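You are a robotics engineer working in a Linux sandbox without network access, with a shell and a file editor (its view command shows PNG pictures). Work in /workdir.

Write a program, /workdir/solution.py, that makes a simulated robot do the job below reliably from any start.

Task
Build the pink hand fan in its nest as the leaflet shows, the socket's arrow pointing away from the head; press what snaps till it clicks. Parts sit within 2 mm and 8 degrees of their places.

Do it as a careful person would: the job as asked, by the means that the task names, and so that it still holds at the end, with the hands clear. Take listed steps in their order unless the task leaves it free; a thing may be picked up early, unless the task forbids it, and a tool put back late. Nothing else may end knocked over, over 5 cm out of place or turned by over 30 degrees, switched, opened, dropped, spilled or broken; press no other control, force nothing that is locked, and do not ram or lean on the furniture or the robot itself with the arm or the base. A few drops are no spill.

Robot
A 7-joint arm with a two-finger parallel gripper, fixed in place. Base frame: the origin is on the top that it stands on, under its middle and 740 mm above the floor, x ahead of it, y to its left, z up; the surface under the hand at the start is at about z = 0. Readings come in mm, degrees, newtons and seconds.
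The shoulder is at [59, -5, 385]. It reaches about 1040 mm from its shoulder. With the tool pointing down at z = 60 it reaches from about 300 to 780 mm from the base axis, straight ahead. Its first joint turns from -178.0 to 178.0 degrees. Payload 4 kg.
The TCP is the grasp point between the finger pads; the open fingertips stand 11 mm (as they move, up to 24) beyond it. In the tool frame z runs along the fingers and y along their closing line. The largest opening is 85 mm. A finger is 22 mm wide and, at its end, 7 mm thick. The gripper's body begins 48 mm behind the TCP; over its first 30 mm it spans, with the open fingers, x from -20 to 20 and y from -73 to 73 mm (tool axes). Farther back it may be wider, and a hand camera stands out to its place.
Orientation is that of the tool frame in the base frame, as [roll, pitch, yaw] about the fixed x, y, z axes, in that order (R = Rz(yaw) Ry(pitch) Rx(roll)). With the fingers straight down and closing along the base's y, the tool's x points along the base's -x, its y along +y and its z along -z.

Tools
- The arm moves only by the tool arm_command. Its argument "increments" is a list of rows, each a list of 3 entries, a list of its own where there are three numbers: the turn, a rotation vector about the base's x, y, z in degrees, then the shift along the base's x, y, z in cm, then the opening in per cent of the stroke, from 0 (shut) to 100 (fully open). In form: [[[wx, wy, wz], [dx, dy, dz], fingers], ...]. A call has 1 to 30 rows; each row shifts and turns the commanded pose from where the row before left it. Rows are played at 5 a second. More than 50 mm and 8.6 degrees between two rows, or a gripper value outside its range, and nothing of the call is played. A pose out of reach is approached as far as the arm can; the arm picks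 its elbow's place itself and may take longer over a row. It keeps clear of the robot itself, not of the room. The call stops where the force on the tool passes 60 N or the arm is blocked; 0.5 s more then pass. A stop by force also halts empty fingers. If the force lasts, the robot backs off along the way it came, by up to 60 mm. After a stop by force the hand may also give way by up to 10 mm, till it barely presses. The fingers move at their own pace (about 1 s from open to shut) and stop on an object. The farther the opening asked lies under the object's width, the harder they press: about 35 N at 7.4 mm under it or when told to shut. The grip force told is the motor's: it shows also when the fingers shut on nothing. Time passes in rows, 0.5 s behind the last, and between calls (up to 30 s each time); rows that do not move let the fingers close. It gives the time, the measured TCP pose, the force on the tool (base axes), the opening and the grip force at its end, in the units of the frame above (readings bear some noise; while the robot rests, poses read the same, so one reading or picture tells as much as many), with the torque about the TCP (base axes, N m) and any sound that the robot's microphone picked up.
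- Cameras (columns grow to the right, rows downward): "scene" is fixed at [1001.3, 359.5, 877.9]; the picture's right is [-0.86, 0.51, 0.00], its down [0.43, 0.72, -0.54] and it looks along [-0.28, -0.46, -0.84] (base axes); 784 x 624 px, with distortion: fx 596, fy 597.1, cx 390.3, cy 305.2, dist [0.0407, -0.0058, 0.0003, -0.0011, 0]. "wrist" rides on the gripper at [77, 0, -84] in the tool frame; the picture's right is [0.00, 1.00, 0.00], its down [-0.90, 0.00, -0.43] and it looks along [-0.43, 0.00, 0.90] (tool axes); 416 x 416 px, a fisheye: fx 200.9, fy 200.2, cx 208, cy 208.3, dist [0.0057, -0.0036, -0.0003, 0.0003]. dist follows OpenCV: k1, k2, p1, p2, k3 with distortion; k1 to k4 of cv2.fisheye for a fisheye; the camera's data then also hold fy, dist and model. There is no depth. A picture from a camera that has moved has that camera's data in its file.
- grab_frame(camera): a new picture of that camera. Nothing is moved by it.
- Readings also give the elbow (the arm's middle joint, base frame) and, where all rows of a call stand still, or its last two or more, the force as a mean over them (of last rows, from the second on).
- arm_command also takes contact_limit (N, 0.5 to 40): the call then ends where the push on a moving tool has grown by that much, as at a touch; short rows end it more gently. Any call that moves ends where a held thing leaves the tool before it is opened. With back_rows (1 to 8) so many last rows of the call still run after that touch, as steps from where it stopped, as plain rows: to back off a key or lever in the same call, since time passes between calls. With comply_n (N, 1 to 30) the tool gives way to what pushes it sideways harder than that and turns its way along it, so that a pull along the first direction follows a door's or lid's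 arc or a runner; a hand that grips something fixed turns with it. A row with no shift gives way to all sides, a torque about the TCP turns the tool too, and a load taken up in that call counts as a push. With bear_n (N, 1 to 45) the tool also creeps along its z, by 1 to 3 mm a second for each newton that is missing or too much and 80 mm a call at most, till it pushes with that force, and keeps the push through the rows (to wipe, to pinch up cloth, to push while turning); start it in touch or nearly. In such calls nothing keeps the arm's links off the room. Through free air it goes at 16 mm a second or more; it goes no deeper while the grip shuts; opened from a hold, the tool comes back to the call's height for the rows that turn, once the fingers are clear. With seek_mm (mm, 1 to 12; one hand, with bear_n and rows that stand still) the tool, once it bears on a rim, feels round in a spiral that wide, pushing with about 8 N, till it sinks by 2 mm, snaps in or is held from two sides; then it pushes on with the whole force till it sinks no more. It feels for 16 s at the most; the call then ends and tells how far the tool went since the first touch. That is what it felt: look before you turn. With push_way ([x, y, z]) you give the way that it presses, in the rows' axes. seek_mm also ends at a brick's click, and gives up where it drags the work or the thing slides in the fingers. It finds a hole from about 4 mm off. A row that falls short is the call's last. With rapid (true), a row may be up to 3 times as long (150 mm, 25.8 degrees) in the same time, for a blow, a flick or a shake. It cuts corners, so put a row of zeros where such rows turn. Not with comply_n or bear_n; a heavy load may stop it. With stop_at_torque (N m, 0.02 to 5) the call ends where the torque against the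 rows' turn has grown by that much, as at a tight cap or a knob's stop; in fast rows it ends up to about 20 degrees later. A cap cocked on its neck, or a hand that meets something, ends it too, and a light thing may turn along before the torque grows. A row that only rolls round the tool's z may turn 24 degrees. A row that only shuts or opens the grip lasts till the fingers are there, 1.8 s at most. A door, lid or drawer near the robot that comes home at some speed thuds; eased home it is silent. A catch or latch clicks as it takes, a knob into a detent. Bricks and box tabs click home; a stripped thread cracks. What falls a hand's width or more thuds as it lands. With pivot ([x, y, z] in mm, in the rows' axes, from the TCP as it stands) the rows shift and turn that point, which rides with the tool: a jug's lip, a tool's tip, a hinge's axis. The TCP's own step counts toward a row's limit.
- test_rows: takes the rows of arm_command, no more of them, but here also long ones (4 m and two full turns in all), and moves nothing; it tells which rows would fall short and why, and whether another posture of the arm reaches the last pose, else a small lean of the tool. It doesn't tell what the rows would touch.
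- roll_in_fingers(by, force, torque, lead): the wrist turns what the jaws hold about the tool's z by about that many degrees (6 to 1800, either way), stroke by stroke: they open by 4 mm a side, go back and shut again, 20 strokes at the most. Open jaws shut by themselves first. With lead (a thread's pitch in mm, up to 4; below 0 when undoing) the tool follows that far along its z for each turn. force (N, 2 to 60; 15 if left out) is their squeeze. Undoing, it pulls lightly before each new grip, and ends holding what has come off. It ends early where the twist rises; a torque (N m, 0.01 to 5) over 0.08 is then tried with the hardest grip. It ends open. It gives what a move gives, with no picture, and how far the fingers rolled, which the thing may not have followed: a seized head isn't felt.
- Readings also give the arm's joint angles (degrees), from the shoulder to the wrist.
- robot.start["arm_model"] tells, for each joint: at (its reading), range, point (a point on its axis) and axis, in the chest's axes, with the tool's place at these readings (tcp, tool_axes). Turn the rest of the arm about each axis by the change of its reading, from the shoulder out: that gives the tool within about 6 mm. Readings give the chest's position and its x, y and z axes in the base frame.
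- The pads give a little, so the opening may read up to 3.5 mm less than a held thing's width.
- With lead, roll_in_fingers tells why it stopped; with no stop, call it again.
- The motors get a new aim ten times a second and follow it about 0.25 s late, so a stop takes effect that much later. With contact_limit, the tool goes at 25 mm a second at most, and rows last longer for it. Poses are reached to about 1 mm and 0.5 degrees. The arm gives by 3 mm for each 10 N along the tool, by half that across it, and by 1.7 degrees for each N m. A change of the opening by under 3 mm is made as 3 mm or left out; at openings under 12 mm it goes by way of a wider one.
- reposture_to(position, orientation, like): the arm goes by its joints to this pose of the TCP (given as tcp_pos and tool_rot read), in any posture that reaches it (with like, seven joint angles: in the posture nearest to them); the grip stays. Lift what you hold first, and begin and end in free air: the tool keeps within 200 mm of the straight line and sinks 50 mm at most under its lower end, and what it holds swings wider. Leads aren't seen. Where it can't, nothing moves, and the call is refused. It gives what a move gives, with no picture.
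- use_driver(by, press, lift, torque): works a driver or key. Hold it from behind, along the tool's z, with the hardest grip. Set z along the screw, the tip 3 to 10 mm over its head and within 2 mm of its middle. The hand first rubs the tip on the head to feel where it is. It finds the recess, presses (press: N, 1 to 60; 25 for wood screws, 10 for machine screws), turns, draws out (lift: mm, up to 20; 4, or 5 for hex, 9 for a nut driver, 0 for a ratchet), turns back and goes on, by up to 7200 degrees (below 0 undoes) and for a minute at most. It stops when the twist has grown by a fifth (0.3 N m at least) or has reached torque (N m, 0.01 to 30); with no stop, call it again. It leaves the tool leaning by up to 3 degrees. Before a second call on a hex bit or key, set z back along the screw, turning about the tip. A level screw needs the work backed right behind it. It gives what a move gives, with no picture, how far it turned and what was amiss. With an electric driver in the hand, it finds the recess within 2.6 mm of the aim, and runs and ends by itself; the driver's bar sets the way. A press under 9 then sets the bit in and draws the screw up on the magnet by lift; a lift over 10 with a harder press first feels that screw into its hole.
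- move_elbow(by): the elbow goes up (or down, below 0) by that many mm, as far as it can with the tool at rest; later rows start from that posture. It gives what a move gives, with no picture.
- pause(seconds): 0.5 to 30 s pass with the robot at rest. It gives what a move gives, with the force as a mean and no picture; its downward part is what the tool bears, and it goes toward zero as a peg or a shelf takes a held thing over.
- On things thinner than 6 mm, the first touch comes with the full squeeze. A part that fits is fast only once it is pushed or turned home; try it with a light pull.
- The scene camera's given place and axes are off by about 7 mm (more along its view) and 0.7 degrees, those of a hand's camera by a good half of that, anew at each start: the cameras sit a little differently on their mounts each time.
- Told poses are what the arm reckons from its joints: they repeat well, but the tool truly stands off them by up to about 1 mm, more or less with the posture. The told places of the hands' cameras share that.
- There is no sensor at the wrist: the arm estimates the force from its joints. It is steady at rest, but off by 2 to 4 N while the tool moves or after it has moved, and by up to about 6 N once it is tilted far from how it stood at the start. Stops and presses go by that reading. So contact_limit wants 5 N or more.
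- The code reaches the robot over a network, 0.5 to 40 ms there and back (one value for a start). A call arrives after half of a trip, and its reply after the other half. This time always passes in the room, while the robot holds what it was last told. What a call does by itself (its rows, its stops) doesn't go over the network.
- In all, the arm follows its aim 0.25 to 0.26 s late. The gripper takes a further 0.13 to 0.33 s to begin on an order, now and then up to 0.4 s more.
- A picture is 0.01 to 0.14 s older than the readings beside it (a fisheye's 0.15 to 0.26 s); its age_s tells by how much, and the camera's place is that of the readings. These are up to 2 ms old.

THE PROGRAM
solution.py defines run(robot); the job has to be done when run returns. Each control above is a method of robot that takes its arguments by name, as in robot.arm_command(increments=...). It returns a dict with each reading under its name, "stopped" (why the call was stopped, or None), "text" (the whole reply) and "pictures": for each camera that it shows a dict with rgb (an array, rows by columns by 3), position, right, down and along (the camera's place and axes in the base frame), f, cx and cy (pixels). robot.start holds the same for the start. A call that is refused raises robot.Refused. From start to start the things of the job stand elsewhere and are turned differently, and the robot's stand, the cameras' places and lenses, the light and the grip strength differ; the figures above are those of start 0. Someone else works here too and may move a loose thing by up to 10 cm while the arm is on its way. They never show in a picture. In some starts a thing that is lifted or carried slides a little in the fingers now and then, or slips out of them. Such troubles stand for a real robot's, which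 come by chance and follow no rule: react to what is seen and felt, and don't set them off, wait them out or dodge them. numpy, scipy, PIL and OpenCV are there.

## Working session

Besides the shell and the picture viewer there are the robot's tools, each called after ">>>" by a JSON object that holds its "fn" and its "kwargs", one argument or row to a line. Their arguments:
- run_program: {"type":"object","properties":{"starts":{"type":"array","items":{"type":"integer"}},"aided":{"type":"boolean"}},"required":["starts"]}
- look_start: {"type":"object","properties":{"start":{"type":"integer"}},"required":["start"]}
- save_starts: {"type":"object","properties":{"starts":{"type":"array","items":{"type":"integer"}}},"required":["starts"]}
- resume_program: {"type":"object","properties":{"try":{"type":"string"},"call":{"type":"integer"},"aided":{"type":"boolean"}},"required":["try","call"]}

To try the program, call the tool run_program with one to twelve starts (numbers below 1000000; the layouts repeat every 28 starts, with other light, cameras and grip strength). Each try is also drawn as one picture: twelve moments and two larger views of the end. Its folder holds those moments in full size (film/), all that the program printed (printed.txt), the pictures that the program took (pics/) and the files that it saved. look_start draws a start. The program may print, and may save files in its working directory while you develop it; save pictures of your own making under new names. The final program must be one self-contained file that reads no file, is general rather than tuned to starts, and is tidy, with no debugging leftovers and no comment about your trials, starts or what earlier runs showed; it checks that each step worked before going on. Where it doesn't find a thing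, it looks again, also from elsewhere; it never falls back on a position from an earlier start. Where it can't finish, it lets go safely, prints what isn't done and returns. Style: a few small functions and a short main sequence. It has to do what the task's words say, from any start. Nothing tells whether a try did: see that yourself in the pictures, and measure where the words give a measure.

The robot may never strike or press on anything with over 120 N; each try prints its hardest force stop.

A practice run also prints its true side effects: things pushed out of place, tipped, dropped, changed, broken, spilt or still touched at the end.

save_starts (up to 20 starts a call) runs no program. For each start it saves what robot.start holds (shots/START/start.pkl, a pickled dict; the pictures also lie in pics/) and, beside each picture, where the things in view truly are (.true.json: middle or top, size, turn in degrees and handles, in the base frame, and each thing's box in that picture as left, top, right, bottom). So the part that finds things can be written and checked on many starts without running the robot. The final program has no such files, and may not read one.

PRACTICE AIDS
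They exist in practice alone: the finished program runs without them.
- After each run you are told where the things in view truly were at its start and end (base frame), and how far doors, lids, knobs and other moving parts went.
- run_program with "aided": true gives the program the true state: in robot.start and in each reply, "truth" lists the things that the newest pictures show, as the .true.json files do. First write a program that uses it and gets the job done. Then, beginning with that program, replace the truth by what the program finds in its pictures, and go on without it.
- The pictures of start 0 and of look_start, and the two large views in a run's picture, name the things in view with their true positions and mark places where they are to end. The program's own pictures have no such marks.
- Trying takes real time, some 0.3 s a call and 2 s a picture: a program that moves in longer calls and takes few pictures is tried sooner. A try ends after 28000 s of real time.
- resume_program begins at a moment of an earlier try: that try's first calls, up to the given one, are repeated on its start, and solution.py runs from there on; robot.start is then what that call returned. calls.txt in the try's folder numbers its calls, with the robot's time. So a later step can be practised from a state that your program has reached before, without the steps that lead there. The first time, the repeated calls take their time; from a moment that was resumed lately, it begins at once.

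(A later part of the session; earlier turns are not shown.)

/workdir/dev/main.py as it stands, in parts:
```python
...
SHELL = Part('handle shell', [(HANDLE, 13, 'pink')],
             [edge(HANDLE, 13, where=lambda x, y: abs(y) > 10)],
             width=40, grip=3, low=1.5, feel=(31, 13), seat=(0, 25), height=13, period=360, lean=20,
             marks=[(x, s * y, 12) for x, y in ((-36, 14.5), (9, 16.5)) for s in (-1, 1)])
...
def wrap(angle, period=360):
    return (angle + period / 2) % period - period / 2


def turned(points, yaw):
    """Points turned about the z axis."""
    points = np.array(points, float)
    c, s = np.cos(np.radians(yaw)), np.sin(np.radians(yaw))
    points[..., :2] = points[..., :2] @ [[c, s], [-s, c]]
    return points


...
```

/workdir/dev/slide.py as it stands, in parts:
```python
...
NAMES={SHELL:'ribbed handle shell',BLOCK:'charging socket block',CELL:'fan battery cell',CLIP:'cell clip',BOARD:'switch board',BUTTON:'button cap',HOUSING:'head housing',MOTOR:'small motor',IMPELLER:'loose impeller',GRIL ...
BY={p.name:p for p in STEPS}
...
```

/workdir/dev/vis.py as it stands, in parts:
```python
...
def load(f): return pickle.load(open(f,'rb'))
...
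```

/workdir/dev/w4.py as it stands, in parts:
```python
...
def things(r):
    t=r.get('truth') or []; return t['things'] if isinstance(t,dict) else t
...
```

>>> {"fn": "run_program", "kwargs": {
  "starts": [0,2,3,6,7,9,10,4,11,12,13,16],
  "aided": true
}}

```text
start 0: the program ran to its end; ended at 444 s after 221 calls; force stops 0; side effects: none; picture: runs/033_start0/film.png
truly, at the start (base frame, mm): ribbed handle shell middle [688.0, -318.0, 11.0], turned 93.0 degrees; charging socket block middle [693.0, -428.0, 14.0], turned 93.0 degrees; fan battery cell middle [514.0, -111.0, 9.0], turned 78.0 degrees; switch board middle [618.0, -277.0, 10.0], turned 93.0 degrees; head housing middle [778.0, 170.0, 31.0], turned 94.0 degrees; small motor middle [787.0, 266.0, 19.0], turned 94.0 degrees; front grille middle [649.0, 149.0, 8.0], turned 94.0 degrees; cell clip middle [621.0, -347.0, 11.0], turned 93.0 degrees; button cap middle [624.0, -416.0, 10.0], turned 93.0 degrees; loose impeller middle [723.0, 248.0, 12.0], turned 94.0 degrees; display cap middle [714.0, 156.0, 8.0], turned 94.0 degrees; front ring middle [640.0, 239.0, 9.0], turned 94.0 degrees; handle cover middle [556.0, -349.0, 13.0], turned 93.0 degrees; hand fan leaflet middle [341.0, -136.0, 133.0], turned 89.0 degrees; handle parts tray middle [624.0, -346.0, 7.0], turned 93.0 degrees
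truly, at the end (base frame, mm): ribbed handle shell middle [665.0, -113.0, 32.0], turned 90.0 degrees; head housing middle [665.0, -26.0, 35.0], turned 90.0 degrees; front grille middle [665.0, -17.0, 62.0], turned 90.0 degrees; button cap middle [666.0, -78.0, 47.0], turned 90.0 degrees; loose impeller middle [665.0, -17.0, 49.0], turned 89.0 degrees; display cap middle [665.0, -17.0, 65.0], turned 89.0 degrees; front ring middle [665.0, -17.0, 63.0], turned 89.0 degrees; handle cover middle [665.0, -113.0, 42.0], turned 90.0 degrees; handle parts tray middle [624.0, -346.0, 7.0], turned 93.0 degrees; hand fan leaflet middle [341.0, -136.0, 133.0], turned 89.0 degrees; head parts tray middle [711.0, 198.0, 7.0], turned 94.0 degrees
The fan is built.

start 2: the program ran to its end; ended at 405 s after 210 calls; force stops 0; side effects: none; picture: runs/033_start2/film.png
truly, at the start (base frame, mm): ribbed handle shell middle [700.0, -273.0, 11.0], turned 89.0 degrees; charging socket block middle [697.0, -383.0, 14.0], turned 89.0 degrees; fan battery cell middle [459.0, -76.0, 9.0], turned 76.0 degrees; switch board middle [633.0, -226.0, 10.0], turned 89.0 degrees; head housing middle [695.0, 241.0, 31.0], turned 102.0 degrees; small motor middle [691.0, 336.0, 19.0], turned 102.0 degrees; front grille middle [570.0, 202.0, 8.0], turned 102.0 degrees; cell clip middle [631.0, -296.0, 11.0], turned 89.0 degrees; button cap middle [630.0, -366.0, 10.0], turned 89.0 degrees; loose impeller middle [630.0, 311.0, 12.0], turned 102.0 degrees; display cap middle [634.0, 217.0, 8.0], turned 102.0 degrees; front ring middle [549.0, 290.0, 9.0], turned 102.0 degrees; handle cover middle [566.0, -294.0, 13.0], turned 89.0 degrees; hand fan leaflet middle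 [304.0, -78.0, 133.0], turned 85.0 degrees
truly, at the end (base frame, mm): ribbed handle shell middle [615.0, -64.0, 32.0], turned 90.0 degrees; head housing middle [615.0, 23.0, 35.0], turned 89.0 degrees; front grille middle [616.0, 33.0, 62.0], turned 89.0 degrees; button cap middle [614.0, -29.0, 47.0], turned 90.0 degrees; loose impeller middle [615.0, 33.0, 49.0], turned 89.0 degrees; display cap middle [616.0, 33.0, 65.0], turned 89.0 degrees; front ring middle [615.0, 33.0, 63.0], turned 89.0 degrees; handle cover middle [615.0, -64.0, 42.0], turned 90.0 degrees; handle parts tray middle [634.0, -296.0, 7.0], turned 89.0 degrees; hand fan leaflet middle [304.0, -78.0, 133.0], turned 85.0 degrees; head parts tray middle [625.0, 260.0, 7.0], turned 102.0 degrees
The fan is built.

start 3: the program ran to its end; ended at 569 s after 283 calls; force stops 0; side effects: none; picture: runs/033_start3/film.png
truly, at the start (base frame, mm): ribbed handle shell middle [733.0, -323.0, 11.0], turned 86.0 degrees; charging socket block middle [725.0, -433.0, 14.0], turned 86.0 degrees; fan battery cell middle [569.0, -42.0, 9.0], turned 110.0 degrees; switch board middle [669.0, -274.0, 10.0], turned 86.0 degrees; head housing middle [713.0, 171.0, 31.0], turned 116.0 degrees; small motor middle [685.0, 263.0, 19.0], turned 116.0 degrees; front grille middle [602.0, 103.0, 8.0], turned 116.0 degrees; cell clip middle [664.0, -343.0, 11.0], turned 86.0 degrees; button cap middle [659.0, -413.0, 10.0], turned 86.0 degrees; loose impeller middle [632.0, 223.0, 12.0], turned 116.0 degrees; display cap middle [659.0, 133.0, 8.0], turned 116.0 degrees; front ring middle [560.0, 183.0, 9.0], turned 116.0 degrees; handle cover middle [599.0, -339.0, 13.0], turned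 86.0 degrees; boxed wrist strap middle [384.0, 246.0, 14.0], turned 90.0 degrees; boxed wrist strap middle [386.0, 297.0, 14.0], turned 89.0 degrees; boxed wrist strap middle [386.0, 349.0, 14.0], turned 88.0 degrees
truly, at the end (base frame, mm): ribbed handle shell middle [715.0, -113.0, 32.0], turned 90.0 degrees; head housing middle [714.0, -26.0, 35.0], turned 90.0 degrees; front grille middle [715.0, -18.0, 62.0], turned 90.0 degrees; button cap middle [715.0, -79.0, 47.0], turned 90.0 degrees; loose impeller middle [714.0, -17.0, 49.0], turned 89.0 degrees; display cap middle [715.0, -18.0, 65.0], turned 88.0 degrees; front ring middle [715.0, -17.0, 63.0], turned 89.0 degrees; handle cover middle [715.0, -113.0, 42.0], turned 90.0 degrees; handle parts tray middle [667.0, -344.0, 7.0], turned 86.0 degrees; hand fan leaflet middle [421.0, -213.0, 133.0], turned 89.0 degrees; head parts tray middle [641.0, 172.0, 7.0], turned 116.0 degrees
Trying again, as the handle shell could not be gripped.
The fan is built.

start 6: the program ran to its end; ended at 510 s after 237 calls; force stops 0; side effects: none; picture: runs/033_start6/film.png
truly, at the start (base frame, mm): ribbed handle shell middle [680.0, -223.0, 11.0], turned 90.0 degrees; charging socket block middle [680.0, -333.0, 14.0], turned 90.0 degrees; fan battery cell middle [562.0, -43.0, 12.0], turned 90.0 degrees; switch board middle [612.0, -178.0, 10.0], turned 90.0 degrees; head housing middle [724.0, 277.0, 31.0], turned 112.0 degrees; small motor middle [703.0, 370.0, 19.0], turned 112.0 degrees; front grille middle [608.0, 217.0, 8.0], turned 112.0 degrees; cell clip middle [612.0, -248.0, 11.0], turned 90.0 degrees; button cap middle [612.0, -318.0, 10.0], turned 90.0 degrees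; loose impeller middle [647.0, 334.0, 12.0], turned 112.0 degrees; display cap middle [667.0, 243.0, 8.0], turned 112.0 degrees; front ring middle [572.0, 300.0, 9.0], turned 112.0 degrees; handle cover middle [547.0, -248.0, 13.0], turned 90.0 degrees; hand fan leaflet middle [344.0, -73.0, 133.0], turned 87.0 degrees; handle parts tray middle [615.0, -248.0, 7.0], turned 90.0 degrees
truly, at the end (base frame, mm): ribbed handle shell middle [665.0, -13.0, 32.0], turned 90.0 degrees; head housing middle [665.0, 74.0, 35.0], turned 90.0 degrees; front grille middle [666.0, 83.0, 62.0], turned 91.0 degrees; button cap middle [666.0, 22.0, 47.0], turned 90.0 degrees; loose impeller middle [665.0, 83.0, 49.0], turned 90.0 degrees; display cap middle [666.0, 83.0, 66.0], turned 90.0 degrees; front ring middle [665.0, 83.0, 63.0], turned 90.0 degrees; handle cover middle [665.0, -13.0, 42.0], turned 90.0 degrees; handle parts tray middle [615.0, -248.0, 7.0], turned 90.0 degrees; hand fan leaflet middle [344.0, -73.0, 133.0], turned 87.0 degrees; head parts tray middle [651.0, 283.0, 7.0], turned 112.0 degrees
The fan is built.

start 7: the program ran to its end; ended at 419 s after 213 calls; force stops 0; side effects: none; picture: runs/033_start7/film.png
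truly, at the start (base frame, mm): ribbed handle shell middle [684.0, -225.0, 11.0], turned 87.0 degrees; charging socket block middle [678.0, -335.0, 14.0], turned 87.0 degrees; fan battery cell middle [530.0, 88.0, 9.0], turned 58.0 degrees; switch board middle [618.0, -177.0, 10.0], turned 87.0 degrees; head housing middle [651.0, 249.0, 31.0], turned 85.0 degrees; small motor middle [675.0, 342.0, 19.0], turned 85.0 degrees; front grille middle [520.0, 249.0, 8.0], turned 85.0 degrees; cell clip middle [615.0, -247.0, 11.0], turned 87.0 degrees; button cap middle [611.0, -316.0, 10.0], turned 87.0 degrees; loose impeller middle [609.0, 335.0, 12.0], turned 85.0 degrees; display cap middle [585.0, 244.0, 8.0], turned 85.0 degrees; front ring middle [526.0, 338.0, 9.0], turned 85.0 degrees; handle cover middle [550.0, -243.0, 13.0], turned 87.0 degrees; hand fan leaflet middle [355.0, -91.0, 133.0], turned 96.0 degrees; handle parts tray middle [618.0, -247.0, 7.0], turned 87.0 degrees
truly, at the end (base frame, mm): ribbed handle shell middle [665.0, -12.0, 32.0], turned 90.0 degrees; head housing middle [664.0, 74.0, 35.0], turned 89.0 degrees; front grille middle [665.0, 83.0, 62.0], turned 90.0 degrees; button cap middle [665.0, 22.0, 47.0], turned 81.0 degrees; loose impeller middle [664.0, 84.0, 49.0], turned 89.0 degrees; display cap middle [665.0, 83.0, 65.0], turned 90.0 degrees; front ring middle [664.0, 84.0, 63.0], turned 90.0 degrees; handle cover middle [665.0, -12.0, 42.0], turned 91.0 degrees; handle parts tray middle [618.0, -247.0, 7.0], turned 87.0 degrees; hand fan leaflet middle [355.0, -91.0, 133.0], turned 96.0 degrees; head parts tray middle [589.0, 287.0, 7.0], turned 85.0 degrees
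Trying again, as the button cap could not be gripped.
The fan is built.

start 9: the program ran to its end; ended at 418 s after 220 calls; force stops 0; side effects: none; picture: runs/033_start9/film.png
truly, at the start (base frame, mm): ribbed handle shell middle [653.0, 274.0, 11.0], turned 136.0 degrees; charging socket block middle [732.0, 198.0, 14.0], turned 136.0 degrees; fan battery cell middle [334.0, 320.0, 9.0], turned 122.0 degrees; switch board middle [573.0, 256.0, 10.0], turned 136.0 degrees; head housing middle [405.0, 642.0, 31.0], turned 122.0 degrees; small motor middle [368.0, 730.0, 19.0], turned 122.0 degrees; front grille middle [302.0, 562.0, 8.0], turned 122.0 degrees; cell clip middle [624.0, 208.0, 11.0], turned 136.0 degrees; button cap middle [674.0, 160.0, 10.0], turned 136.0 degrees; loose impeller middle [319.0, 684.0, 12.0], turned 122.0 degrees; display cap middle [356.0, 598.0, 8.0], turned 122.0 degrees; front ring middle [251.0, 636.0, 9.0], turned 122.0 degrees; handle cover middle [579.0, 161.0, 13.0], turned 136.0 degrees; hand fan leaflet middle [213.0, 193.0, 133.0], turned 132.0 degrees; boxed wrist strap middle [-8.0, 410.0, 14.0], turned 135.0 degrees; boxed wrist strap middle [-43.0, 447.0, 14.0], turned 134.0 degrees
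truly, at the end (base frame, mm): ribbed handle shell middle [480.0, 390.0, 32.0], turned 135.0 degrees; head housing middle [418.0, 452.0, 35.0], turned 135.0 degrees; front grille middle [412.0, 459.0, 62.0], turned 134.0 degrees; button cap middle [456.0, 414.0, 47.0], turned 135.0 degrees; loose impeller middle [411.0, 459.0, 49.0], turned 135.0 degrees; display cap middle [412.0, 459.0, 65.0], turned 135.0 degrees; front ring middle [412.0, 458.0, 63.0], turned 135.0 degrees; handle cover middle [480.0, 390.0, 42.0], turned 135.0 degrees; handle parts tray middle [626.0, 210.0, 7.0], turned 136.0 degrees; hand fan leaflet middle [213.0, 193.0, 133.0], turned 132.0 degrees; head parts tray middle [333.0, 635.0, 7.0], turned 122.0 degrees
The fan is built.

start 10: the program ran to its end; ended at 420 s after 221 calls; force stops 0; side effects: none; picture: runs/033_start10/film.png
truly, at the start (base frame, mm): ribbed handle shell middle [633.0, -228.0, 11.0], turned 89.0 degrees; charging socket block middle [630.0, -338.0, 14.0], turned 89.0 degrees; fan battery cell middle [465.0, -28.0, 9.0], turned 83.0 degrees; switch board middle [566.0, -182.0, 10.0], turned 89.0 degrees; head housing middle [684.0, 220.0, 31.0], turned 76.0 degrees; small motor middle [721.0, 308.0, 19.0], turned 76.0 degrees; front grille middle [555.0, 239.0, 8.0], turned 76.0 degrees; cell clip middle [564.0, -252.0, 11.0], turned 89.0 degrees; button cap middle [563.0, -322.0, 10.0], turned 89.0 degrees; loose impeller middle [655.0, 311.0, 12.0], turned 76.0 degrees; display cap middle [618.0, 225.0, 8.0], turned 76.0 degrees; front ring middle [574.0, 327.0, 9.0], turned 76.0 degrees; handle cover middle [499.0, -250.0, 13.0], turned 89.0 degrees; hand fan leaflet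 middle [304.0, 24.0, 133.0], turned 84.0 degrees; head parts tray middle [629.0, 267.0, 7.0], turned 76.0 degrees; handle parts tray middle [567.0, -252.0, 7.0], turned 89.0 degrees
truly, at the end (base frame, mm): ribbed handle shell middle [615.0, -13.0, 32.0], turned 90.0 degrees; head housing middle [615.0, 73.0, 35.0], turned 90.0 degrees; front grille middle [615.0, 82.0, 62.0], turned 92.0 degrees; button cap middle [615.0, 21.0, 47.0], turned 90.0 degrees; loose impeller middle [615.0, 83.0, 49.0], turned 92.0 degrees; display cap middle [615.0, 82.0, 65.0], turned 92.0 degrees; front ring middle [615.0, 83.0, 63.0], turned 91.0 degrees; handle cover middle [615.0, -13.0, 42.0], turned 90.0 degrees; handle parts tray middle [567.0, -252.0, 7.0], turned 89.0 degrees; hand fan leaflet middle [304.0, 24.0, 133.0], turned 84.0 degrees; head parts tray middle [629.0, 267.0, 7.0], turned 76.0 degrees
Trying again, as the front grille was lost on its way.
The fan is built.

start 4: the program ran to its end; ended at 485 s after 249 calls; force stops 0; side effects: none; picture: runs/033_start4/film.png
truly, at the start (base frame, mm): ribbed handle shell middle [703.0, -137.0, 11.0], turned -173.0 degrees; charging socket block middle [812.0, -123.0, 14.0], turned -173.0 degrees; fan battery cell middle [463.0, -392.0, 9.0], turned 160.0 degrees; switch board middle [667.0, -210.0, 10.0], turned -173.0 degrees; head housing middle [228.0, -192.0, 31.0], turned -156.0 degrees; small motor middle [135.0, -216.0, 19.0], turned -156.0 degrees; front grille middle [291.0, -306.0, 8.0], turned -156.0 degrees; cell clip middle [736.0, -201.0, 11.0], turned -173.0 degrees; button cap middle [806.0, -193.0, 10.0], turned -173.0 degrees; loose impeller middle [173.0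, -271.0, 12.0], turned -156.0 degrees; display cap middle [263.0, -247.0, 8.0], turned -156.0 degrees; front ring middle [210.0, -345.0, 9.0], turned -156.0 degrees; handle cover middle [744.0, -266.0, 13.0], turned -173.0 degrees; handle parts tray middle [736.0, -199.0, 7.0], turned -173.0 degrees
truly, at the end (base frame, mm): ribbed handle shell middle [513.0, -236.0, 32.0], turned -180.0 degrees; head housing middle [426.0, -235.0, 35.0], turned 180.0 degrees; front grille middle [416.0, -235.0, 62.0], turned 180.0 degrees; button cap middle [479.0, -236.0, 47.0], turned 179.0 degrees; loose impeller middle [416.0, -236.0, 49.0], turned -180.0 degrees; display cap middle [416.0, -235.0, 65.0], turned -180.0 degrees; front ring middle [416.0, -235.0, 63.0], turned -179.0 degrees; handle cover middle [513.0, -236.0, 42.0], turned -180.0 degrees; handle parts tray middle [736.0, -199.0, 7.0], turned -173.0 degrees; hand fan leaflet middle [451.0, -531.0, 133.0], turned 179.0 degrees; head parts tray middle [224.0, -265.0, 7.0], turned -156.0 degrees
The fan is built.

start 11: the program ran to its end; ended at 501 s after 248 calls; force stops 0; side effects: none; picture: runs/033_start11/film.png
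truly, at the start (base frame, mm): ribbed handle shell middle [718.0, -268.0, 11.0], turned 90.0 degrees; charging socket block middle [719.0, -378.0, 14.0], turned 90.0 degrees; fan battery cell middle [559.0, 22.0, 9.0], turned 114.0 degrees; switch board middle [650.0, -224.0, 10.0], turned 90.0 degrees; head housing middle [765.0, 208.0, 31.0], turned 112.0 degrees; small motor middle [743.0, 302.0, 19.0], turned 112.0 degrees; front grille middle [649.0, 148.0, 8.0], turned 112.0 degrees; cell clip middle [651.0, -294.0, 11.0], turned 90.0 degrees; button cap middle [651.0, -364.0, 10.0], turned 90.0 degrees; loose impeller middle [687.0, 265.0, 12.0], turned 112.0 degrees; display cap middle [708.0, 174.0, 8.0], turned 112.0 degrees; front ring middle [612.0, 230.0, 9.0], turned 112.0 degrees; handle cover middle [586.0, -294.0, 13.0], turned 90.0 degrees; handle parts tray middle [654.0, -294.0, 7.0], turned 90.0 degrees; hand fan leaflet middle [407.0, 41.0, 133.0], turned 88.0 degrees
truly, at the end (base frame, mm): ribbed handle shell middle [715.0, -63.0, 32.0], turned 90.0 degrees; head housing middle [715.0, 24.0, 35.0], turned 90.0 degrees; front grille middle [716.0, 33.0, 62.0], turned 91.0 degrees; button cap middle [715.0, -29.0, 47.0], turned 48.0 degrees; loose impeller middle [715.0, 33.0, 49.0], turned 91.0 degrees; display cap middle [715.0, 33.0, 66.0], turned 90.0 degrees; front ring middle [715.0, 33.0, 63.0], turned 91.0 degrees; handle cover middle [715.0, -63.0, 42.0], turned 90.0 degrees; handle parts tray middle [654.0, -294.0, 7.0], turned 90.0 degrees; hand fan leaflet middle [407.0, 41.0, 133.0], turned 88.0 degrees; head parts tray middle [692.0, 214.0, 7.0], turned 112.0 degrees
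Trying again, as the socket block could not be gripped.
The fan is built.

start 12: the program ran to its end; ended at 267 s after 141 calls; force stops 0; side effects: none; picture: runs/033_start12/film.png
truly, at the start (base frame, mm): ribbed handle shell middle [738.0, -272.0, 11.0], turned 83.0 degrees; charging socket block middle [726.0, -381.0, 14.0], turned 83.0 degrees; fan battery cell middle [564.0, -44.0, 9.0], turned 73.0 degrees; switch board middle [676.0, -220.0, 10.0], turned 83.0 degrees; head housing middle [771.0, 242.0, 31.0], turned 99.0 degrees; small motor middle [770.0, 338.0, 19.0], turned 99.0 degrees; front grille middle [645.0, 208.0, 8.0], turned 99.0 degrees; cell clip middle [668.0, -289.0, 11.0], turned 83.0 degrees; button cap middle [660.0, -359.0, 10.0], turned 83.0 degrees; loose impeller middle [708.0, 314.0, 12.0], turned 99.0 degrees; display cap middle [708.0, 221.0, 8.0], turned 99.0 degrees; front ring middle [627.0, 297.0, 9.0], turned 99.0 degrees; handle cover middle [603.0, -282.0, 13.0], turned 83.0 degrees; hand fan leaflet middle [414.0, -61.0, 133.0], turned 86.0 degrees; head parts tray middle [701.0, 263.0, 7.0], turned 99.0 degrees; boxed wrist strap middle [384.0, 296.0, 14.0], turned 90.0 degrees
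truly, at the end (base frame, mm): ribbed handle shell middle [715.0, -63.0, 32.0], turned 90.0 degrees; charging socket block middle [714.0, -116.0, 37.0], turned 90.0 degrees; fan battery cell middle [714.0, -76.0, 36.0], turned 90.0 degrees; switch board middle [714.0, -28.0, 40.0], turned 90.0 degrees; head housing middle [713.0, 27.0, 39.0], turned 76.0 degrees; small motor middle [770.0, 338.0, 19.0], turned 99.0 degrees; front grille middle [645.0, 208.0, 8.0], turned 99.0 degrees; cell clip middle [715.0, -76.0, 40.0], turned 90.0 degrees; button cap middle [714.0, -28.0, 47.0], turned 90.0 degrees; loose impeller middle [708.0, 314.0, 12.0], turned 99.0 degrees; display cap middle [708.0, 221.0, 8.0], turned 99.0 degrees; front ring middle [627.0, 297.0, 9.0], turned 99.0 degrees; handle cover middle [603.0, -282.0, 13.0], turned 83.0 degrees; handle parts tray middle [671.0, -289.0, 7.0], turned 83.0 degrees; hand fan leaflet middle [414.0, -61.0, 133.0], turned 86.0 degrees
Not done, as the head housing was not found. Still to fit: head housing, motor, impeller, front grille, display cap, front ring, handle cover

start 13: the program ran to its end; ended at 429 s after 219 calls; force stops 0; side effects: none; picture: runs/033_start13/film.png
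truly, at the start (base frame, mm): ribbed handle shell middle [704.0, -220.0, 11.0], turned 92.0 degrees; charging socket block middle [708.0, -330.0, 14.0], turned 92.0 degrees; fan battery cell middle [562.0, -43.0, 12.0], turned 90.0 degrees; switch board middle [635.0, -177.0, 10.0], turned 92.0 degrees; head housing middle [706.0, 249.0, 31.0], turned 72.0 degrees; small motor middle [749.0, 334.0, 19.0], turned 72.0 degrees; front grille middle [578.0, 278.0, 8.0], turned 72.0 degrees; cell clip middle [637.0, -247.0, 11.0], turned 92.0 degrees; button cap middle [640.0, -317.0, 10.0], turned 92.0 degrees; loose impeller middle [683.0, 342.0, 12.0], turned 72.0 degrees; display cap middle [640.0, 259.0, 8.0], turned 72.0 degrees; front ring middle [603.0, 364.0, 9.0], turned 72.0 degrees; handle cover middle [572.0, -250.0, 13.0], turned 92.0 degrees; hand fan leaflet middle [383.0, 15.0, 133.0], turned 89.0 degrees; handle parts tray middle [640.0, -247.0, 7.0], turned 92.0 degrees
truly, at the end (base frame, mm): ribbed handle shell middle [665.0, -13.0, 32.0], turned 90.0 degrees; head housing middle [665.0, 73.0, 35.0], turned 90.0 degrees; front grille middle [665.0, 82.0, 62.0], turned 90.0 degrees; button cap middle [665.0, 21.0, 47.0], turned 90.0 degrees; loose impeller middle [665.0, 83.0, 49.0], turned 89.0 degrees; display cap middle [665.0, 82.0, 65.0], turned 89.0 degrees; front ring middle [665.0, 83.0, 63.0], turned 89.0 degrees; handle cover middle [665.0, -13.0, 42.0], turned 90.0 degrees; hand fan leaflet middle [383.0, 15.0, 133.0], turned 89.0 degrees; handle parts tray middle [640.0, -247.0, 7.0], turned 92.0 degrees; head parts tray middle [654.0, 300.0, 7.0], turned 72.0 degrees
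The fan is built.

start 16: the program ran to its end; ended at 419 s after 219 calls; force stops 0; side effects: none; picture: runs/033_start16/film.png
truly, at the start (base frame, mm): ribbed handle shell middle [680.0, -223.0, 11.0], turned 90.0 degrees; charging socket block middle [680.0, -333.0, 14.0], turned 90.0 degrees; fan battery cell middle [585.0, 76.0, 9.0], turned 94.0 degrees; switch board middle [612.0, -178.0, 10.0], turned 90.0 degrees; head housing middle [775.0, 234.0, 31.0], turned 94.0 degrees; small motor middle [784.0, 329.0, 19.0], turned 94.0 degrees; front grille middle [646.0, 213.0, 8.0], turned 94.0 degrees; cell clip middle [612.0, -248.0, 11.0], turned 90.0 degrees; button cap middle [612.0, -318.0, 10.0], turned 90.0 degrees; loose impeller middle [720.0, 312.0, 12.0], turned 94.0 degrees; display cap middle [711.0, 219.0, 8.0], turned 94.0 degrees; front ring middle [637.0, 303.0, 9.0], turned 94.0 degrees; handle cover middle [547.0, -248.0, 13.0], turned 90.0 degrees; hand fan leaflet middle [371.0, 60.0, 133.0], turned 93.0 degrees; boxed wrist strap middle [334.0, 346.0, 14.0], turned 90.0 degrees; head parts tray middle [708.0, 262.0, 7.0], turned 94.0 degrees
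truly, at the end (base frame, mm): ribbed handle shell middle [665.0, -13.0, 32.0], turned 90.0 degrees; head housing middle [665.0, 74.0, 35.0], turned 89.0 degrees; front grille middle [666.0, 83.0, 62.0], turned 90.0 degrees; button cap middle [665.0, 21.0, 47.0], turned 91.0 degrees; loose impeller middle [665.0, 83.0, 49.0], turned 90.0 degrees; display cap middle [666.0, 83.0, 65.0], turned 91.0 degrees; front ring middle [665.0, 83.0, 63.0], turned 90.0 degrees; handle cover middle [665.0, -13.0, 42.0], turned 90.0 degrees; handle parts tray middle [615.0, -248.0, 7.0], turned 90.0 degrees; hand fan leaflet middle [371.0, 60.0, 133.0], turned 93.0 degrees; head parts tray middle [708.0, 262.0, 7.0], turned 94.0 degrees
Trying again, as the motor was lost on its way.
The fan is built.
```

```bash
cd /workdir && python dev/summ.py 033 12 | cut -c1-190; sed -n '/fit head housing/,$p' runs/033_start12/log.txt | cut -c1-170
```

```text
== runs/033_start0 grasps 15 cpu 25 The fan is built.
   118 touch head housing [0.31 -0.40 7.30]
   119 STOP stopped in row 3: it sank and bears again, or is held from two sides; the commanded pose is now the measured one
   119 odd sought head housing [0.81 -1.10 0.00]
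   216 touch handle cover [0.01 0.11 5.90]
   217 STOP stopped in row 3: it sank and bears again, or is held from two sides; the commanded pose is now the measured one
   217 odd sought handle cover [2.02 -1.19 1.20]
== runs/033_start10 grasps 15 cpu 27 Trying again, as the front grille was lost on its way.
The fan is buil
   157 STOP stopped in row 4: the held thing left the tool; the commanded pose is now the measured one
   168 odd sought front grille [-0.85 -1.33 0.20]
   212 touch handle cover [0.12 0.18 8.30]
   213 STOP stopped in row 3: it sank and bears again, or is held from two sides; the commanded pose is now the measured one
   213 odd sought handle cover [1.12 0.18 2.60]
   214 push handle cover [1.22 0.08 2.50] False
== runs/033_start11 grasps 17 cpu 28 Trying again, as the socket block could not be gripped.
The fan is bui
   49 fit socket block 0.55 [627.5 -26.57 0.00 218.8] True
   53 odd grasp socket block [-0.91 -0.53 -0.39] 8.00
   56 fit socket block 0.18 [616.7 -28.87 0.00 341.2] True
   58 fit socket block 0.00 [753.7 -411.6 0.00 150.0] True
   106 fit switch board 0.00 [662.6 -236.0 0.00 50.00] True
   145 touch head housing [0.08 0.80 7.80]
   146 STOP stopped in row 3: it sank and bears again, or is held from two sides; the commanded pose is now the measured one
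   146 odd sought head housing [-1.02 -1.00 -0.70]
   218 pressed display cap 1.18
   243 touch handle cover [-0.22 -0.35 7.40]
   244 STOP stopped in row 3: it sank and bears again, or is held from two sides; the commanded pose is now the measured one
   244 odd sought handle cover [1.78 -0.55 1.30]
== runs/033_start12 grasps 8 cpu 17 Not done, as the head housing was not found. Still to fit: head housin
   119 touch head housing [-0.24 -0.51 7.30]
   120 STOP stopped in row 3: it sank and bears again, or is held from two sides; the commanded pose is now the measured one
   120 odd sought head housing [6.66 0.09 1.40]
   125 pressed head housing -5.29
   126 odd take out head housing -5.29
   128 fit head housing 0.00 [784.5 253.5 0.00 0.00] True
== runs/033_start13 grasps 15 cpu 25 The fan is built.
   215 touch handle cover [-0.82 -1.11 6.60]
   216 STOP stopped in row 3: it sank and bears again, or is held from two sides; the commanded pose is now the measured one
   216 odd sought handle cover [1.37 1.29 0.10]
== runs/033_start16 grasps 15 cpu 26 Trying again, as the motor was lost on its way.
The fan is built.
   106 touch head housing [-0.50 0.07 7.70]
   107 STOP stopped in row 3: it sank and bears again, or is held from two sides; the commanded pose is now the measured one
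   107 odd sought head housing [-0.70 -1.03 0.40]
   124 STOP stopped in row 15: the held thing left the tool; the commanded pose is now the measured one
== runs/033_start2 grasps 14 cpu 24 The fan is built.
   205 touch handle cover [-0.37 -0.14 7.60]
   206 STOP stopped in row 3: it sank and bears again, or is held from two sides; the commanded pose is now the measured one
   206 odd sought handle cover [1.23 -0.43 1.20]
== runs/033_start3 grasps 20 cpu 27 Trying again, as the handle shell could not be gripped.
The fan is bui
   23 odd grasp handle shell [0.19 0.21 9.99] 52.40
   39 pressed handle shell 1.32
   102 STOP stopped in row 3: it sank and bears again, or is held from two sides; the commanded pose is now the measured one
   102 odd sought switch board [-0.16 2.47 1.80]
   102 odd put back switch board
   115 touch switch board [-0.07 -0.93 4.00]
   116 STOP stopped in row 3: it sank and bears again, or is held from two sides; the commanded pose is now the measured one
   116 odd sought switch board [0.33 -0.33 1.80]
   116 odd put back switch board
   130 STOP stopped in row 3: it sank and bears again, or is held from two sides; the commanded pose is now the measured one
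   130 odd sought switch board [-0.33 2.88 2.00]
   130 odd put back switch board
== runs/033_start4 grasps 17 cpu 27 The fan is built.
   134 touch head housing [0.00 0.82 7.50]
   135 odd sought head housing [0.20 0.82 6.00]
   135 odd put back head housing
== runs/033_start6 grasps 16 cpu 25 The fan is built.
   27 touch handle shell [0.43 0.13 2.60]
   28 odd sought handle shell [0.52 -0.17 2.40]
   28 odd put back handle shell
   41 touch handle shell [0.14 0.04 2.90]
   42 odd sought handle shell [0.85 0.53 2.80]
   42 odd put back handle shell
   56 odd sought handle shell [1.61 0.33 -0.10]
   208 pressed display cap 1.58
   233 touch handle cover [0.37 0.20 4.40]
   234 STOP stopped in row 3: it sank and bears again, or is held from two sides; the commanded pose is now the measured one
   234 odd sought handle cover [1.67 0.60 -0.40]
== runs/033_start7 grasps 15 cpu 25 Trying again, as the button cap could not be gripped.
The fan is built
   93 odd grasp button cap [-0.19 0.16 -0.20] 0.00
   96 fit button cap 0.00 [608.9 -281.7 0.00 0.00] True
   98 fit button cap 0.00 [608.4 -282.1 0.00 0.00] True
   208 touch handle cover [0.01 0.10 6.60]
   209 odd sought handle cover [2.81 -0.91 1.30]
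== runs/033_start9 grasps 15 cpu 24 The fan is built.
   106 touch head housing [0.58 0.00 7.90]
   107 STOP stopped in row 3: it sank and bears again, or is held from two sides; the commanded pose is now the measured one
   107 odd sought head housing [-1.89 0.21 0.10]
 113 fit head housing 0.88 [768.9 251.3 4.00 100.4] True
 116 grasp head housing [0.34 0.00 -0.24] 56.10 [0.80 0.50 -1.40]
 118 carried head housing None 55.50
 119 touch head housing [-0.24 -0.51 7.30]
 120 STOP stopped in row 3: it sank and bears again, or is held from two sides; the commanded pose is now the measured one
 120 odd sought head housing [6.66 0.09 1.40]
 125 pressed head housing -5.29
 126 odd take out head housing -5.29
 126 candidate head housing 0.73 [768.5 251.5 4.00 100.5]
 128 fit head housing 0.00 [784.5 253.5 0.00 0.00] True
cpu 17
```

View /workdir/runs/033_start12/film.png

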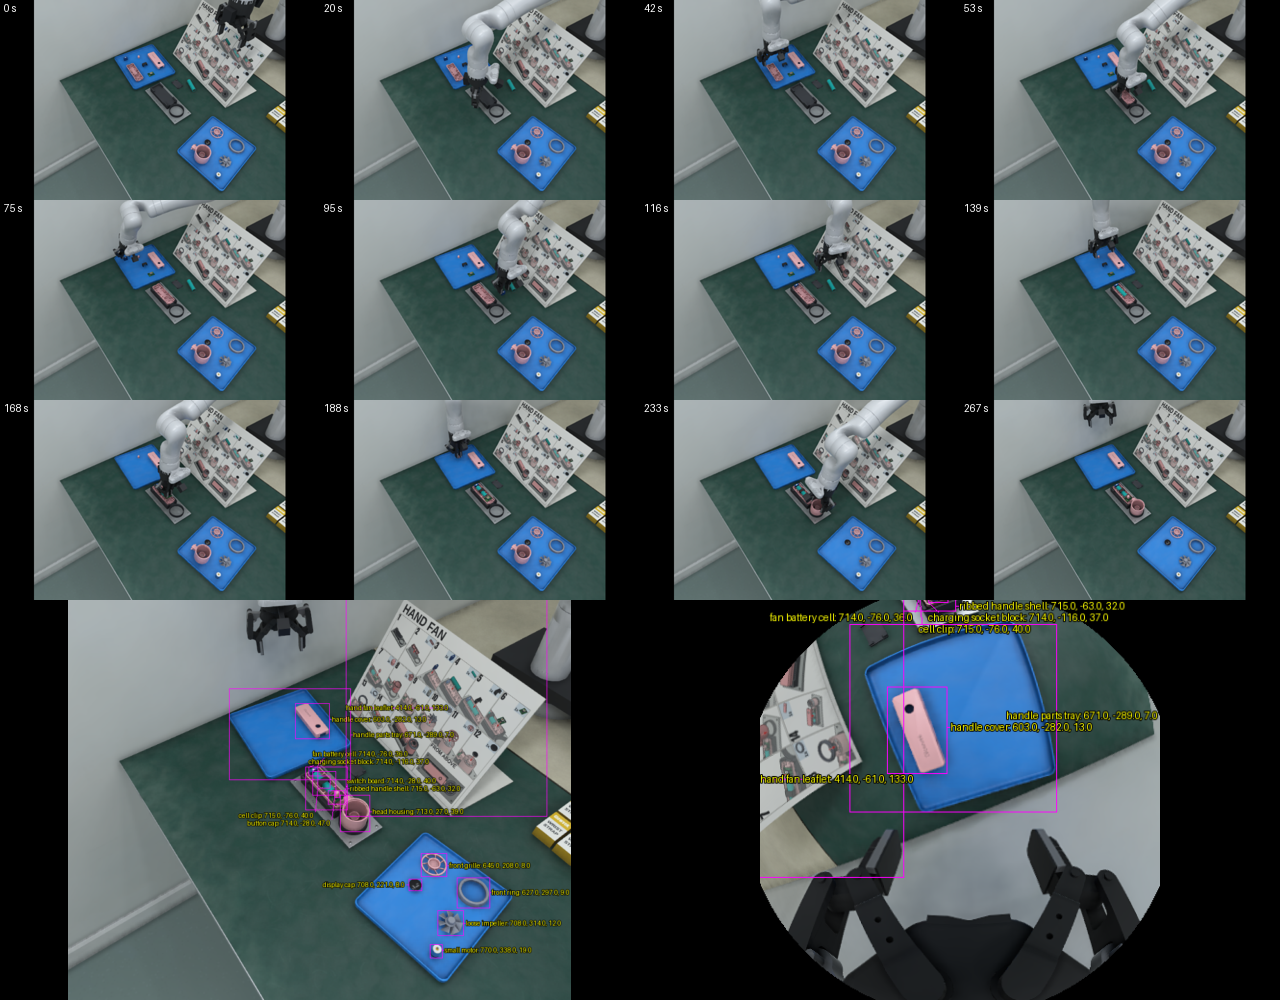

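```bash
cd /workdir && cat dev/u5.py; cat dev/slide.py | head -60; cat dev/tr.py; grep -c "odd sought head" runs/03[013]*/log.txt | tr '\n' ' '
```

```text
exec(open('dev/ds.py').read())
name=sys.argv[2]
for run in sorted(glob.glob(f'runs/{sys.argv[1]}*')):
    if not os.path.exists(run+'/log.pkl'): continue
    L=load(run+'/log.pkl'); R={l[1]:l[3] for l in L if l[0]=='arm_command'}
    for l in L:
        if l[0]=='note' and l[2][0] in('grasp',) and name in l[2][1]:
            a,b=R[l[1]-1],R[l[1]]; t=things(b).get(NAMES[BY[l[2][1]]],{})
            c=[R[k] for k in range(l[1]+1,l[1]+4) if k in R][0]; t2=things(c).get(NAMES[BY[l[2][1]]],{})
            print(run[5:],'before',a['tcp_pos'][2],a['finger_gap'],a['ft_force'][2],'after',b['tcp_pos'][2],b['finger_gap'],b['ft_force'][2],t.get('centre'),t.get('tilt'),'inhand',round(c['tcp_pos'][2]-t2['centre'][2],1) if t2 else '',c['finger_gap'],t2.get('tilt'))
exec(open("dev/held.py").read().split("\nif __na"+"me__")[0])
NAMES={SHELL:'ribbed handle shell',BLOCK:'charging socket block',CELL:'fan battery cell',CLIP:'cell clip',BOARD:'switch board',BUTTON:'button cap',HOUSING:'head housing',MOTOR:'small motor',IMPELLER:'loose impeller',GRILLE:'front grille',CAP:'display cap',RING:'front ring',COVER:'handle cover'}
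BY={p.name:p for p in STEPS}
def things(o):
    t=o.get('truth') or []; t=t['things'] if isinstance(t,dict) else t
    return {x['name']:x for x in t}
def inhand(r,part):
    t=things(r).get(NAMES[part])
    if t is None: return None
    R=Rot.from_euler('xyz',r['tool_rot'],degrees=True)
    return np.r_[turned(np.array(t['centre'])-r['tcp_pos'],-r['tool_rot'][2]),t.get('tilt',0),r['finger_gap']]
if __name__=='__main__':
  for run in sorted(os.path.dirname(f) for f in glob.glob(f"runs/{sys.argv[1]}*/log.pkl")):
    L=load(run+'/log.pkl'); R={l[1]:l[3] for l in L if l[0]=='arm_command'}; g=None; out=[]; k=0
    for l in L:
        if l[0]=='note' and l[2][0]=='grasp': g=l[1]
        if l[0]=='note' and l[2][0]=='carried':
            part=BY[l[2][1]]; a,b=inhand(R[g],part),inhand(R[l[1]],part); k+=1
            if a is None or b is None: continue
            d=b-a
            if abs(d[:3]).max()>1.7 or abs(d[3])>2:
                e=things(R[l[1]])[NAMES[part]]
                out.append(f'#{k} @{l[1]} {part.name} {np.round(d,1).tolist()}'+(f" DROP z{e['centre'][2]} tilt{e.get('tilt')}" if d[2]<-9 else ''))
    print(run[5:],k,*out)
import sys,pickle,numpy as np
run,name,a,b=sys.argv[1],sys.argv[2],int(sys.argv[3]),int(sys.argv[4])
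for l in pickle.load(open(f'runs/{run}/log.pkl','rb')):
    if a<=l[1]<=b and l[0]!='note':
        r=l[3]; t=r.get('truth') or []; t=t['things'] if isinstance(t,dict) else t
        t=[x for x in t if name in x['name']]
        k=l[2]; rows=k.get('increments',[])
        print(l[1],l[0][:4],len(rows),k.get('contact_limit',''),r.get('tcp_pos',''),r.get('tool_rot',['','',''])[1:],'g',r.get('finger_gap'),'F',r.get('ft_force'),*[(x['centre'],x['yaw'],x.get('tilt')) for x in t[:1]],(r['stopped'] or '')[:40],r['text'].partition('heard')[2][:12].strip())
runs/030_start17/log.txt:1 runs/030_start18/log.txt:0 runs/030_start19/log.txt:1 runs/030_start20/log.txt:1 runs/030_start21/log.txt:0 runs/030_start22/log.txt:0 runs/030_start23/log.txt:0 runs/030_start24/log.txt:0 runs/030_start25/log.txt:0 runs/030_start26/log.txt:0 runs/030_start27/log.txt:0 runs/031_start15/log.txt:0 runs/031_start17/log.txt:0 runs/031_start25/log.txt:1 runs/031_start5/log.txt:0 runs/033_start0/log.txt:1 runs/033_start10/log.txt:0 runs/033_start11/log.txt:1 runs/033_start12/log.txt:1 runs/033_start13/log.txt:0 runs/033_start16/log.txt:1 runs/033_start2/log.txt:0 runs/033_start3/log.txt:0 runs/033_start4/log.txt:1 runs/033_start6/log.txt:0 runs/033_start7/log.txt:0 runs/033_start9/log.txt:1 
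```

```bash
cd /workdir && cat > dev/y1.py <<'EOF'
exec(open('dev/ds.py').read())
part=BY[sys.argv[2]]; nm=NAMES[part]
for run in sorted(glob.glob(f'runs/{sys.argv[1]}*')):
    if not os.path.exists(run+'/log.pkl'): continue
    L=load(run+'/log.pkl'); R={l[1]:l[3] for l in L if l[0]=='arm_command'}
    nest=[l[2][1] for l in L if l[0]=='note' and l[2][0]=='calibrated'][0]
    for l in L:
        if l[0]=='note' and l[2][0]=='touch' and l[2][1]==part.name:
            n=l[1]; a,b=R[n-1],R[n]; ta,tb=things(a).get(nm),things(b).get(nm); sh=things(b).get(NAMES[SHELL])
            ny=round(nest[3]/45)*45
            f=lambda t: (np.round(turned(np.array(t['centre'])-nest[:3],-ny),1).tolist(),round(wrap(t['yaw']-ny),1),t.get('tilt')) if t else None
            print(run[5:].ljust(12),'touch',np.round(l[2][2],1),'above',f(ta),'at',f(tb),'shell',f(sh),'hand',round(wrap(b['tool_rot'][2]-ny)),b['tool_rot'][1],'nest',np.round(nest,1))
EOF
python dev/y1.py '03[013]' 'head housing' | cut -c1-250
```

```text
030_start17  touch [ 0.2 -0.5  7.4] above ([86.8, -0.2, 72.0], -1.0, 0) at ([87.8, -0.2, 43.0], -1.0, 5) shell ([0.8, -1.2, 32.0], 0.0, 0) hand -90 -0.6 nest [ 713.8 -163.8    0.    90. ]
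030_start17  touch [ 0.  -0.7  0.1] above ([87.8, -1.2, 72.0], -1.0, 0) at ([86.8, -1.2, 35.0], -1.0, 0) shell ([0.8, -1.2, 32.0], 0.0, 0) hand -90 -0.2 nest [ 713.8 -163.8    0.    90. ]
030_start18  touch [ 0.  -0.1 -0.1] above ([87.8, 0.2, 72.0], 0.0, 0) at ([86.8, 0.2, 35.0], 0.0, 0) shell ([-0.2, -0.8, 32.0], 0.0, 0) hand -90 -0.1 nest [ 664.2 -162.8    0.    90.1]
030_start19  touch [ 0.1 -0.9  7.4] above ([86.3, 0.5, 72.0], -1.0, 0) at ([86.3, 0.5, 43.0], -1.0, 3) shell ([-0.7, -0.5, 32.0], 0.0, 0) hand -90 0.0 nest [664.5 -12.3   0.   89.9]
030_start20  touch [-0.5 -0.5  6.9] above ([87.7, 0.7, 73.0], -1.0, 0) at ([86.7, -0.3, 42.0], -1.0, 0) shell ([1.7, -0.3, 32.0], 0.0, 0) hand -90 -6.1 nest [664.7 -14.7   0.   90.1]
030_start21  touch [ 0.4 -0.3  0. ] above ([87.1, -0.1, 72.0], -1.0, 0) at ([87.1, -0.1, 35.0], -1.0, 0) shell ([0.1, -0.1, 32.0], 0.0, 0) hand -90 -0.1 nest [664.9 -63.1   0.   90.2]
030_start22  touch [-0.5 -0.4 -0.1] above ([87.0, 0.3, 72.0], 0.0, 0) at ([86.0, 0.3, 35.0], 0.0, 0) shell ([0.0, 0.3, 32.0], 0.0, 0) hand -90 -0.1 nest [ 615.3 -113.     0.    90. ]
030_start23  touch [-0.6 -0.5 -0.2] above ([86.5, 0.4, 74.0], 0.0, 0) at ([86.5, 0.4, 35.0], 0.0, 0) shell ([-0.5, 0.4, 32.0], 0.0, 0) hand -90 -8.2 nest [665.4 -12.5   0.   90.1]
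030_start24  touch [-0.5 -0.5 -0.1] above ([87.1, 0.2, 72.0], 0.0, 0) at ([87.1, -0.8, 35.0], 0.0, 0) shell ([0.1, -0.8, 32.0], 0.0, 0) hand -90 0.1 nest [615.2 -63.1   0.   90.2]
030_start26  touch [-0.   0.1 -0.1] above ([86.3, 0.1, 72.0], -1.0, 0) at ([86.3, 0.1, 35.0], -1.0, 0) shell ([0.3, 0.1, 32.0], 0.0, 0) hand -90 -0.2 nest [ 665.1 -113.3    0.    90.2]
030_start27  touch [ 0.7 -0.4  0.3] above ([88.0, -0.2, 72.0], -1.0, 0) at ([89.0, -0.2, 35.0], -1.0, 0) shell ([2.0, -0.2, 32.0], 0.0, 0) hand -90 0.1 nest [ 614.8 -115.     0.    89.8]
031_start15  touch [ 0.  -0.7  0.2] above ([87.3, -0.6, 72.0], -1.0, 0) at ([87.3, -0.6, 35.0], -1.0, 0) shell ([0.3, -0.6, 32.0], 0.0, 0) hand -90 -3.9 nest [ 664.4 -113.3    0.    90. ]
031_start17  touch [-0.  -0.8  0. ] above ([87.8, -1.1, 72.0], -1.0, 0) at ([87.8, -1.1, 35.0], -1.0, 0) shell ([0.8, -1.1, 32.0], 0.0, 0) hand -90 -0.2 nest [ 713.9 -163.8    0.    90. ]
031_start25  touch [-0.2 -0.3  8. ] above ([87.6, 1.2, 71.0], -1.0, 0) at ([86.6, 0.2, 43.0], -1.0, 0) shell ([0.6, -0.8, 32.0], 0.0, 0) hand -90 0.1 nest [ 615.2 -163.6    0.    90. ]
031_start5   touch [-0.4 -0.8  0.3] above ([85.7, -0.1, 72.0], -1.0, 0) at ([85.7, -0.1, 35.0], -1.0, 0) shell ([-0.3, -0.1, 32.0], 1.0, 0) hand -90 0.0 nest [ 664.9 -112.7    0.    90.2]
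033_start0   touch [ 0.3 -0.4  7.3] above ([88.0, 0.3, 73.0], -1.0, 0) at ([87.0, 0.3, 42.0], -1.0, 3) shell ([0.0, -0.7, 32.0], 0.0, 0) hand -90 -4.0 nest [ 664.3 -113.     0.    89.9]
033_start10  touch [-0.5 -0.6  0. ] above ([86.5, 0.1, 72.0], 0.0, 0) at ([86.5, 0.1, 35.0], 0.0, 0) shell ([-0.5, 0.1, 32.0], 0.0, 0) hand -90 -0.2 nest [615.1 -13.5   0.   90. ]
033_start11  touch [0.1 0.8 7.8] above ([87.0, 0.4, 73.0], -1.0, 0) at ([87.0, 0.4, 43.0], -1.0, 0) shell ([-0.0, -0.6, 32.0], 0.0, 0) hand -90 -3.9 nest [714.4 -63.    0.   90. ]
033_start12  touch [-0.2 -0.5  7.3] above ([86.3, 0.6, 73.0], -8.0, 0) at ([86.3, 0.6, 43.0], -8.0, 2) shell ([0.3, -0.4, 32.0], 0.0, 0) hand -90 -6.2 nest [714.6 -63.3   0.   90. ]
033_start13  touch [ 0.1 -0.6  0. ] above ([86.7, -0.9, 72.0], 0.0, 0) at ([86.7, -0.9, 35.0], 0.0, 0) shell ([-0.3, -0.9, 32.0], 0.0, 0) hand -90 0.0 nest [665.1 -12.7   0.   89.8]
033_start16  touch [-0.5  0.1  7.7] above ([87.5, 1.6, 73.0], -1.0, 0) at ([87.5, 1.6, 43.0], -1.0, 2) shell ([1.5, 0.6, 32.0], 0.0, 0) hand -90 -7.8 nest [665.6 -14.5   0.   90.1]
033_start2   touch [ 0.3 -0.3  0. ] above ([87.1, -1.2, 72.0], -1.0, 0) at ([87.1, -1.2, 35.0], -1.0, 0) shell ([0.1, -1.2, 32.0], 0.0, 0) hand -90 -0.2 nest [613.8 -63.1   0.   89.8]
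033_start3   touch [ 0.3 -0.   0.1] above ([86.8, 1.5, 71.0], -1.0, 0) at ([86.8, 1.5, 35.0], -2.0, 0) shell ([0.8, 1.5, 32.0], 0.0, 0) hand -90 -0.1 nest [ 716.5 -113.8    0.    90.1]
033_start4   touch [0.  0.8 7.5] above ([86.9, 0.6, 72.0], -2.0, 0) at ([86.9, 0.6, 43.0], -2.0, 0) shell ([-0.1, -0.4, 32.0], 0.0, 0) hand 90 -0.2 nest [ 512.9 -235.4    0.   180. ]
033_start4   touch [ 0.   0.3 -0.2] above ([86.9, 0.6, 72.0], 0.0, 0) at ([86.9, 0.6, 35.0], 0.0, 0) shell ([-0.1, -0.4, 32.0], 0.0, 0) hand 90 2.2 nest [ 512.9 -235.4    0.   180. ]
033_start6   touch [-0.1 -0.3  0.2] above ([87.1, 0.6, 72.0], -1.0, 0) at ([87.1, 0.6, 35.0], -1.0, 0) shell ([0.1, 0.6, 32.0], 0.0, 0) hand -90 -2.0 nest [665.6 -13.1   0.   90.3]
033_start7   touch [ 0.5 -0.6 -0.1] above ([86.7, -1.0, 72.0], -1.0, 0) at ([87.7, -1.0, 35.0], 0.0, 0) shell ([0.7, -1.0, 32.0], 0.0, 0) hand -90 0.1 nest [664.  -13.7   0.   90.1]
033_start9   touch [0.6 0.  7.9] above ([87.4, -0.4, 73.0], 0.0, 0) at ([88.1, -1.1, 43.0], 1.0, 0) shell ([-0.3, -0.4, 32.0], 0.0, 0) hand -90 -4.2 nest [479.5 389.9   0.  135. ]
```

```bash
cd /workdir && python dev/y1.py '0[23][0-9]' 'handle cover' | cut -c1-175 | tail -45; python dev/tr.py 033_start12 housing 113 126 | cut -c1-200
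```

```text
113 grab 0   ['', ''] g None F None ([771.0, 242.0, 31.0], 99.0, 0)  
114 arm_ 12  [766.9, 251.1, 84.4] [-5.9, 10.3] g 67.3 F [2.4, -0.4, -1.3] ([771.0, 242.0, 31.0], 99.0, 0)  
115 arm_ 5 8 [767.1, 250.9, 63.9] [-5.9, 10.3] g 67.3 F [1.1, -0.4, -1.7] ([771.0, 242.0, 31.0], 99.0, 0)  
116 arm_ 2  [767.2, 250.9, 64.3] [-5.9, 10.3] g 56.1 F [0.8, 0.5, -1.4] ([771.0, 242.0, 31.0], 99.0, 0)  
117 arm_ 3  [766.4, 251.0, 105.7] [-5.8, 10.3] g 56.1 F [0.3, -0.9, -2.8] ([770.0, 241.0, 73.0], 99.0, 0)  
118 arm_ 12  [713.2, 33.3, 106.4] [-5.7, 0.0] g 55.5 F [0.2, 0.1, -0.2] ([714.0, 23.0, 73.0], 82.0, 0)  
119 arm_ 12 7 [713.4, 33.0, 75.6] [-6.2, -0.1] g 55.2 F [1.5, 0.8, -1.1] ([714.0, 23.0, 43.0], 82.0, 2) stopped in row 11: the force on the tool 
120 arm_ 3  [712.8, 39.9, 69.7] [-4.9, -1.5] g 54.9 F [1.4, 0.9, -0.2] ([713.0, 26.0, 39.0], 77.0, 8) stopped in row 3: it sank and bears agai 
121 arm_ 2  [712.8, 40.0, 69.7] [-4.9, -1.5] g 59.2 F [1.4, 0.9, -1.2] ([713.0, 26.0, 39.0], 77.0, 8)  
122 arm_ 3  [712.8, 39.5, 99.2] [-5.0, -1.5] g 59.2 F [-1.0, 0.0, -2.7] ([713.0, 26.0, 39.0], 76.0, 8)  
123 arm_ 6  [714.5, 33.5, 98.3] [0.0, -1.4] g 45.9 F [2.3, 1.6, -1.3] ([713.0, 26.0, 39.0], 76.0, 8)  
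124 arm_ 6 7 [715.7, 34.0, 78.3] [-0.1, -1.4] g 46.5 F [0.3, 0.5, 3.4] ([713.0, 27.0, 40.0], 76.0, 10)  
125 arm_ 4 10 [715.8, 34.2, 78.4] [0.0, -1.3] g 45.9 F [0.0, -0.5, 0.8] ([714.0, 27.0, 40.0], 76.0, 10) stopped in row 4: the force on the tool  
126 arm_ 1  [714.8, 33.2, 97.2] [0.0, -1.4] g 45.9 F [1.6, 0.0, -1.8] ([713.0, 27.0, 39.0], 76.0, 8)  Traceback (most recent call last):
  File "/workdir/dev/y1.py", line 9, in <module>
    n=l[1]; a,b=R[n-1],R[n]; ta,tb=things(a).get(nm),things(b).get(nm); sh=things(b).get(NAMES[SHELL])
                ~^^^^^
KeyError: 258
```

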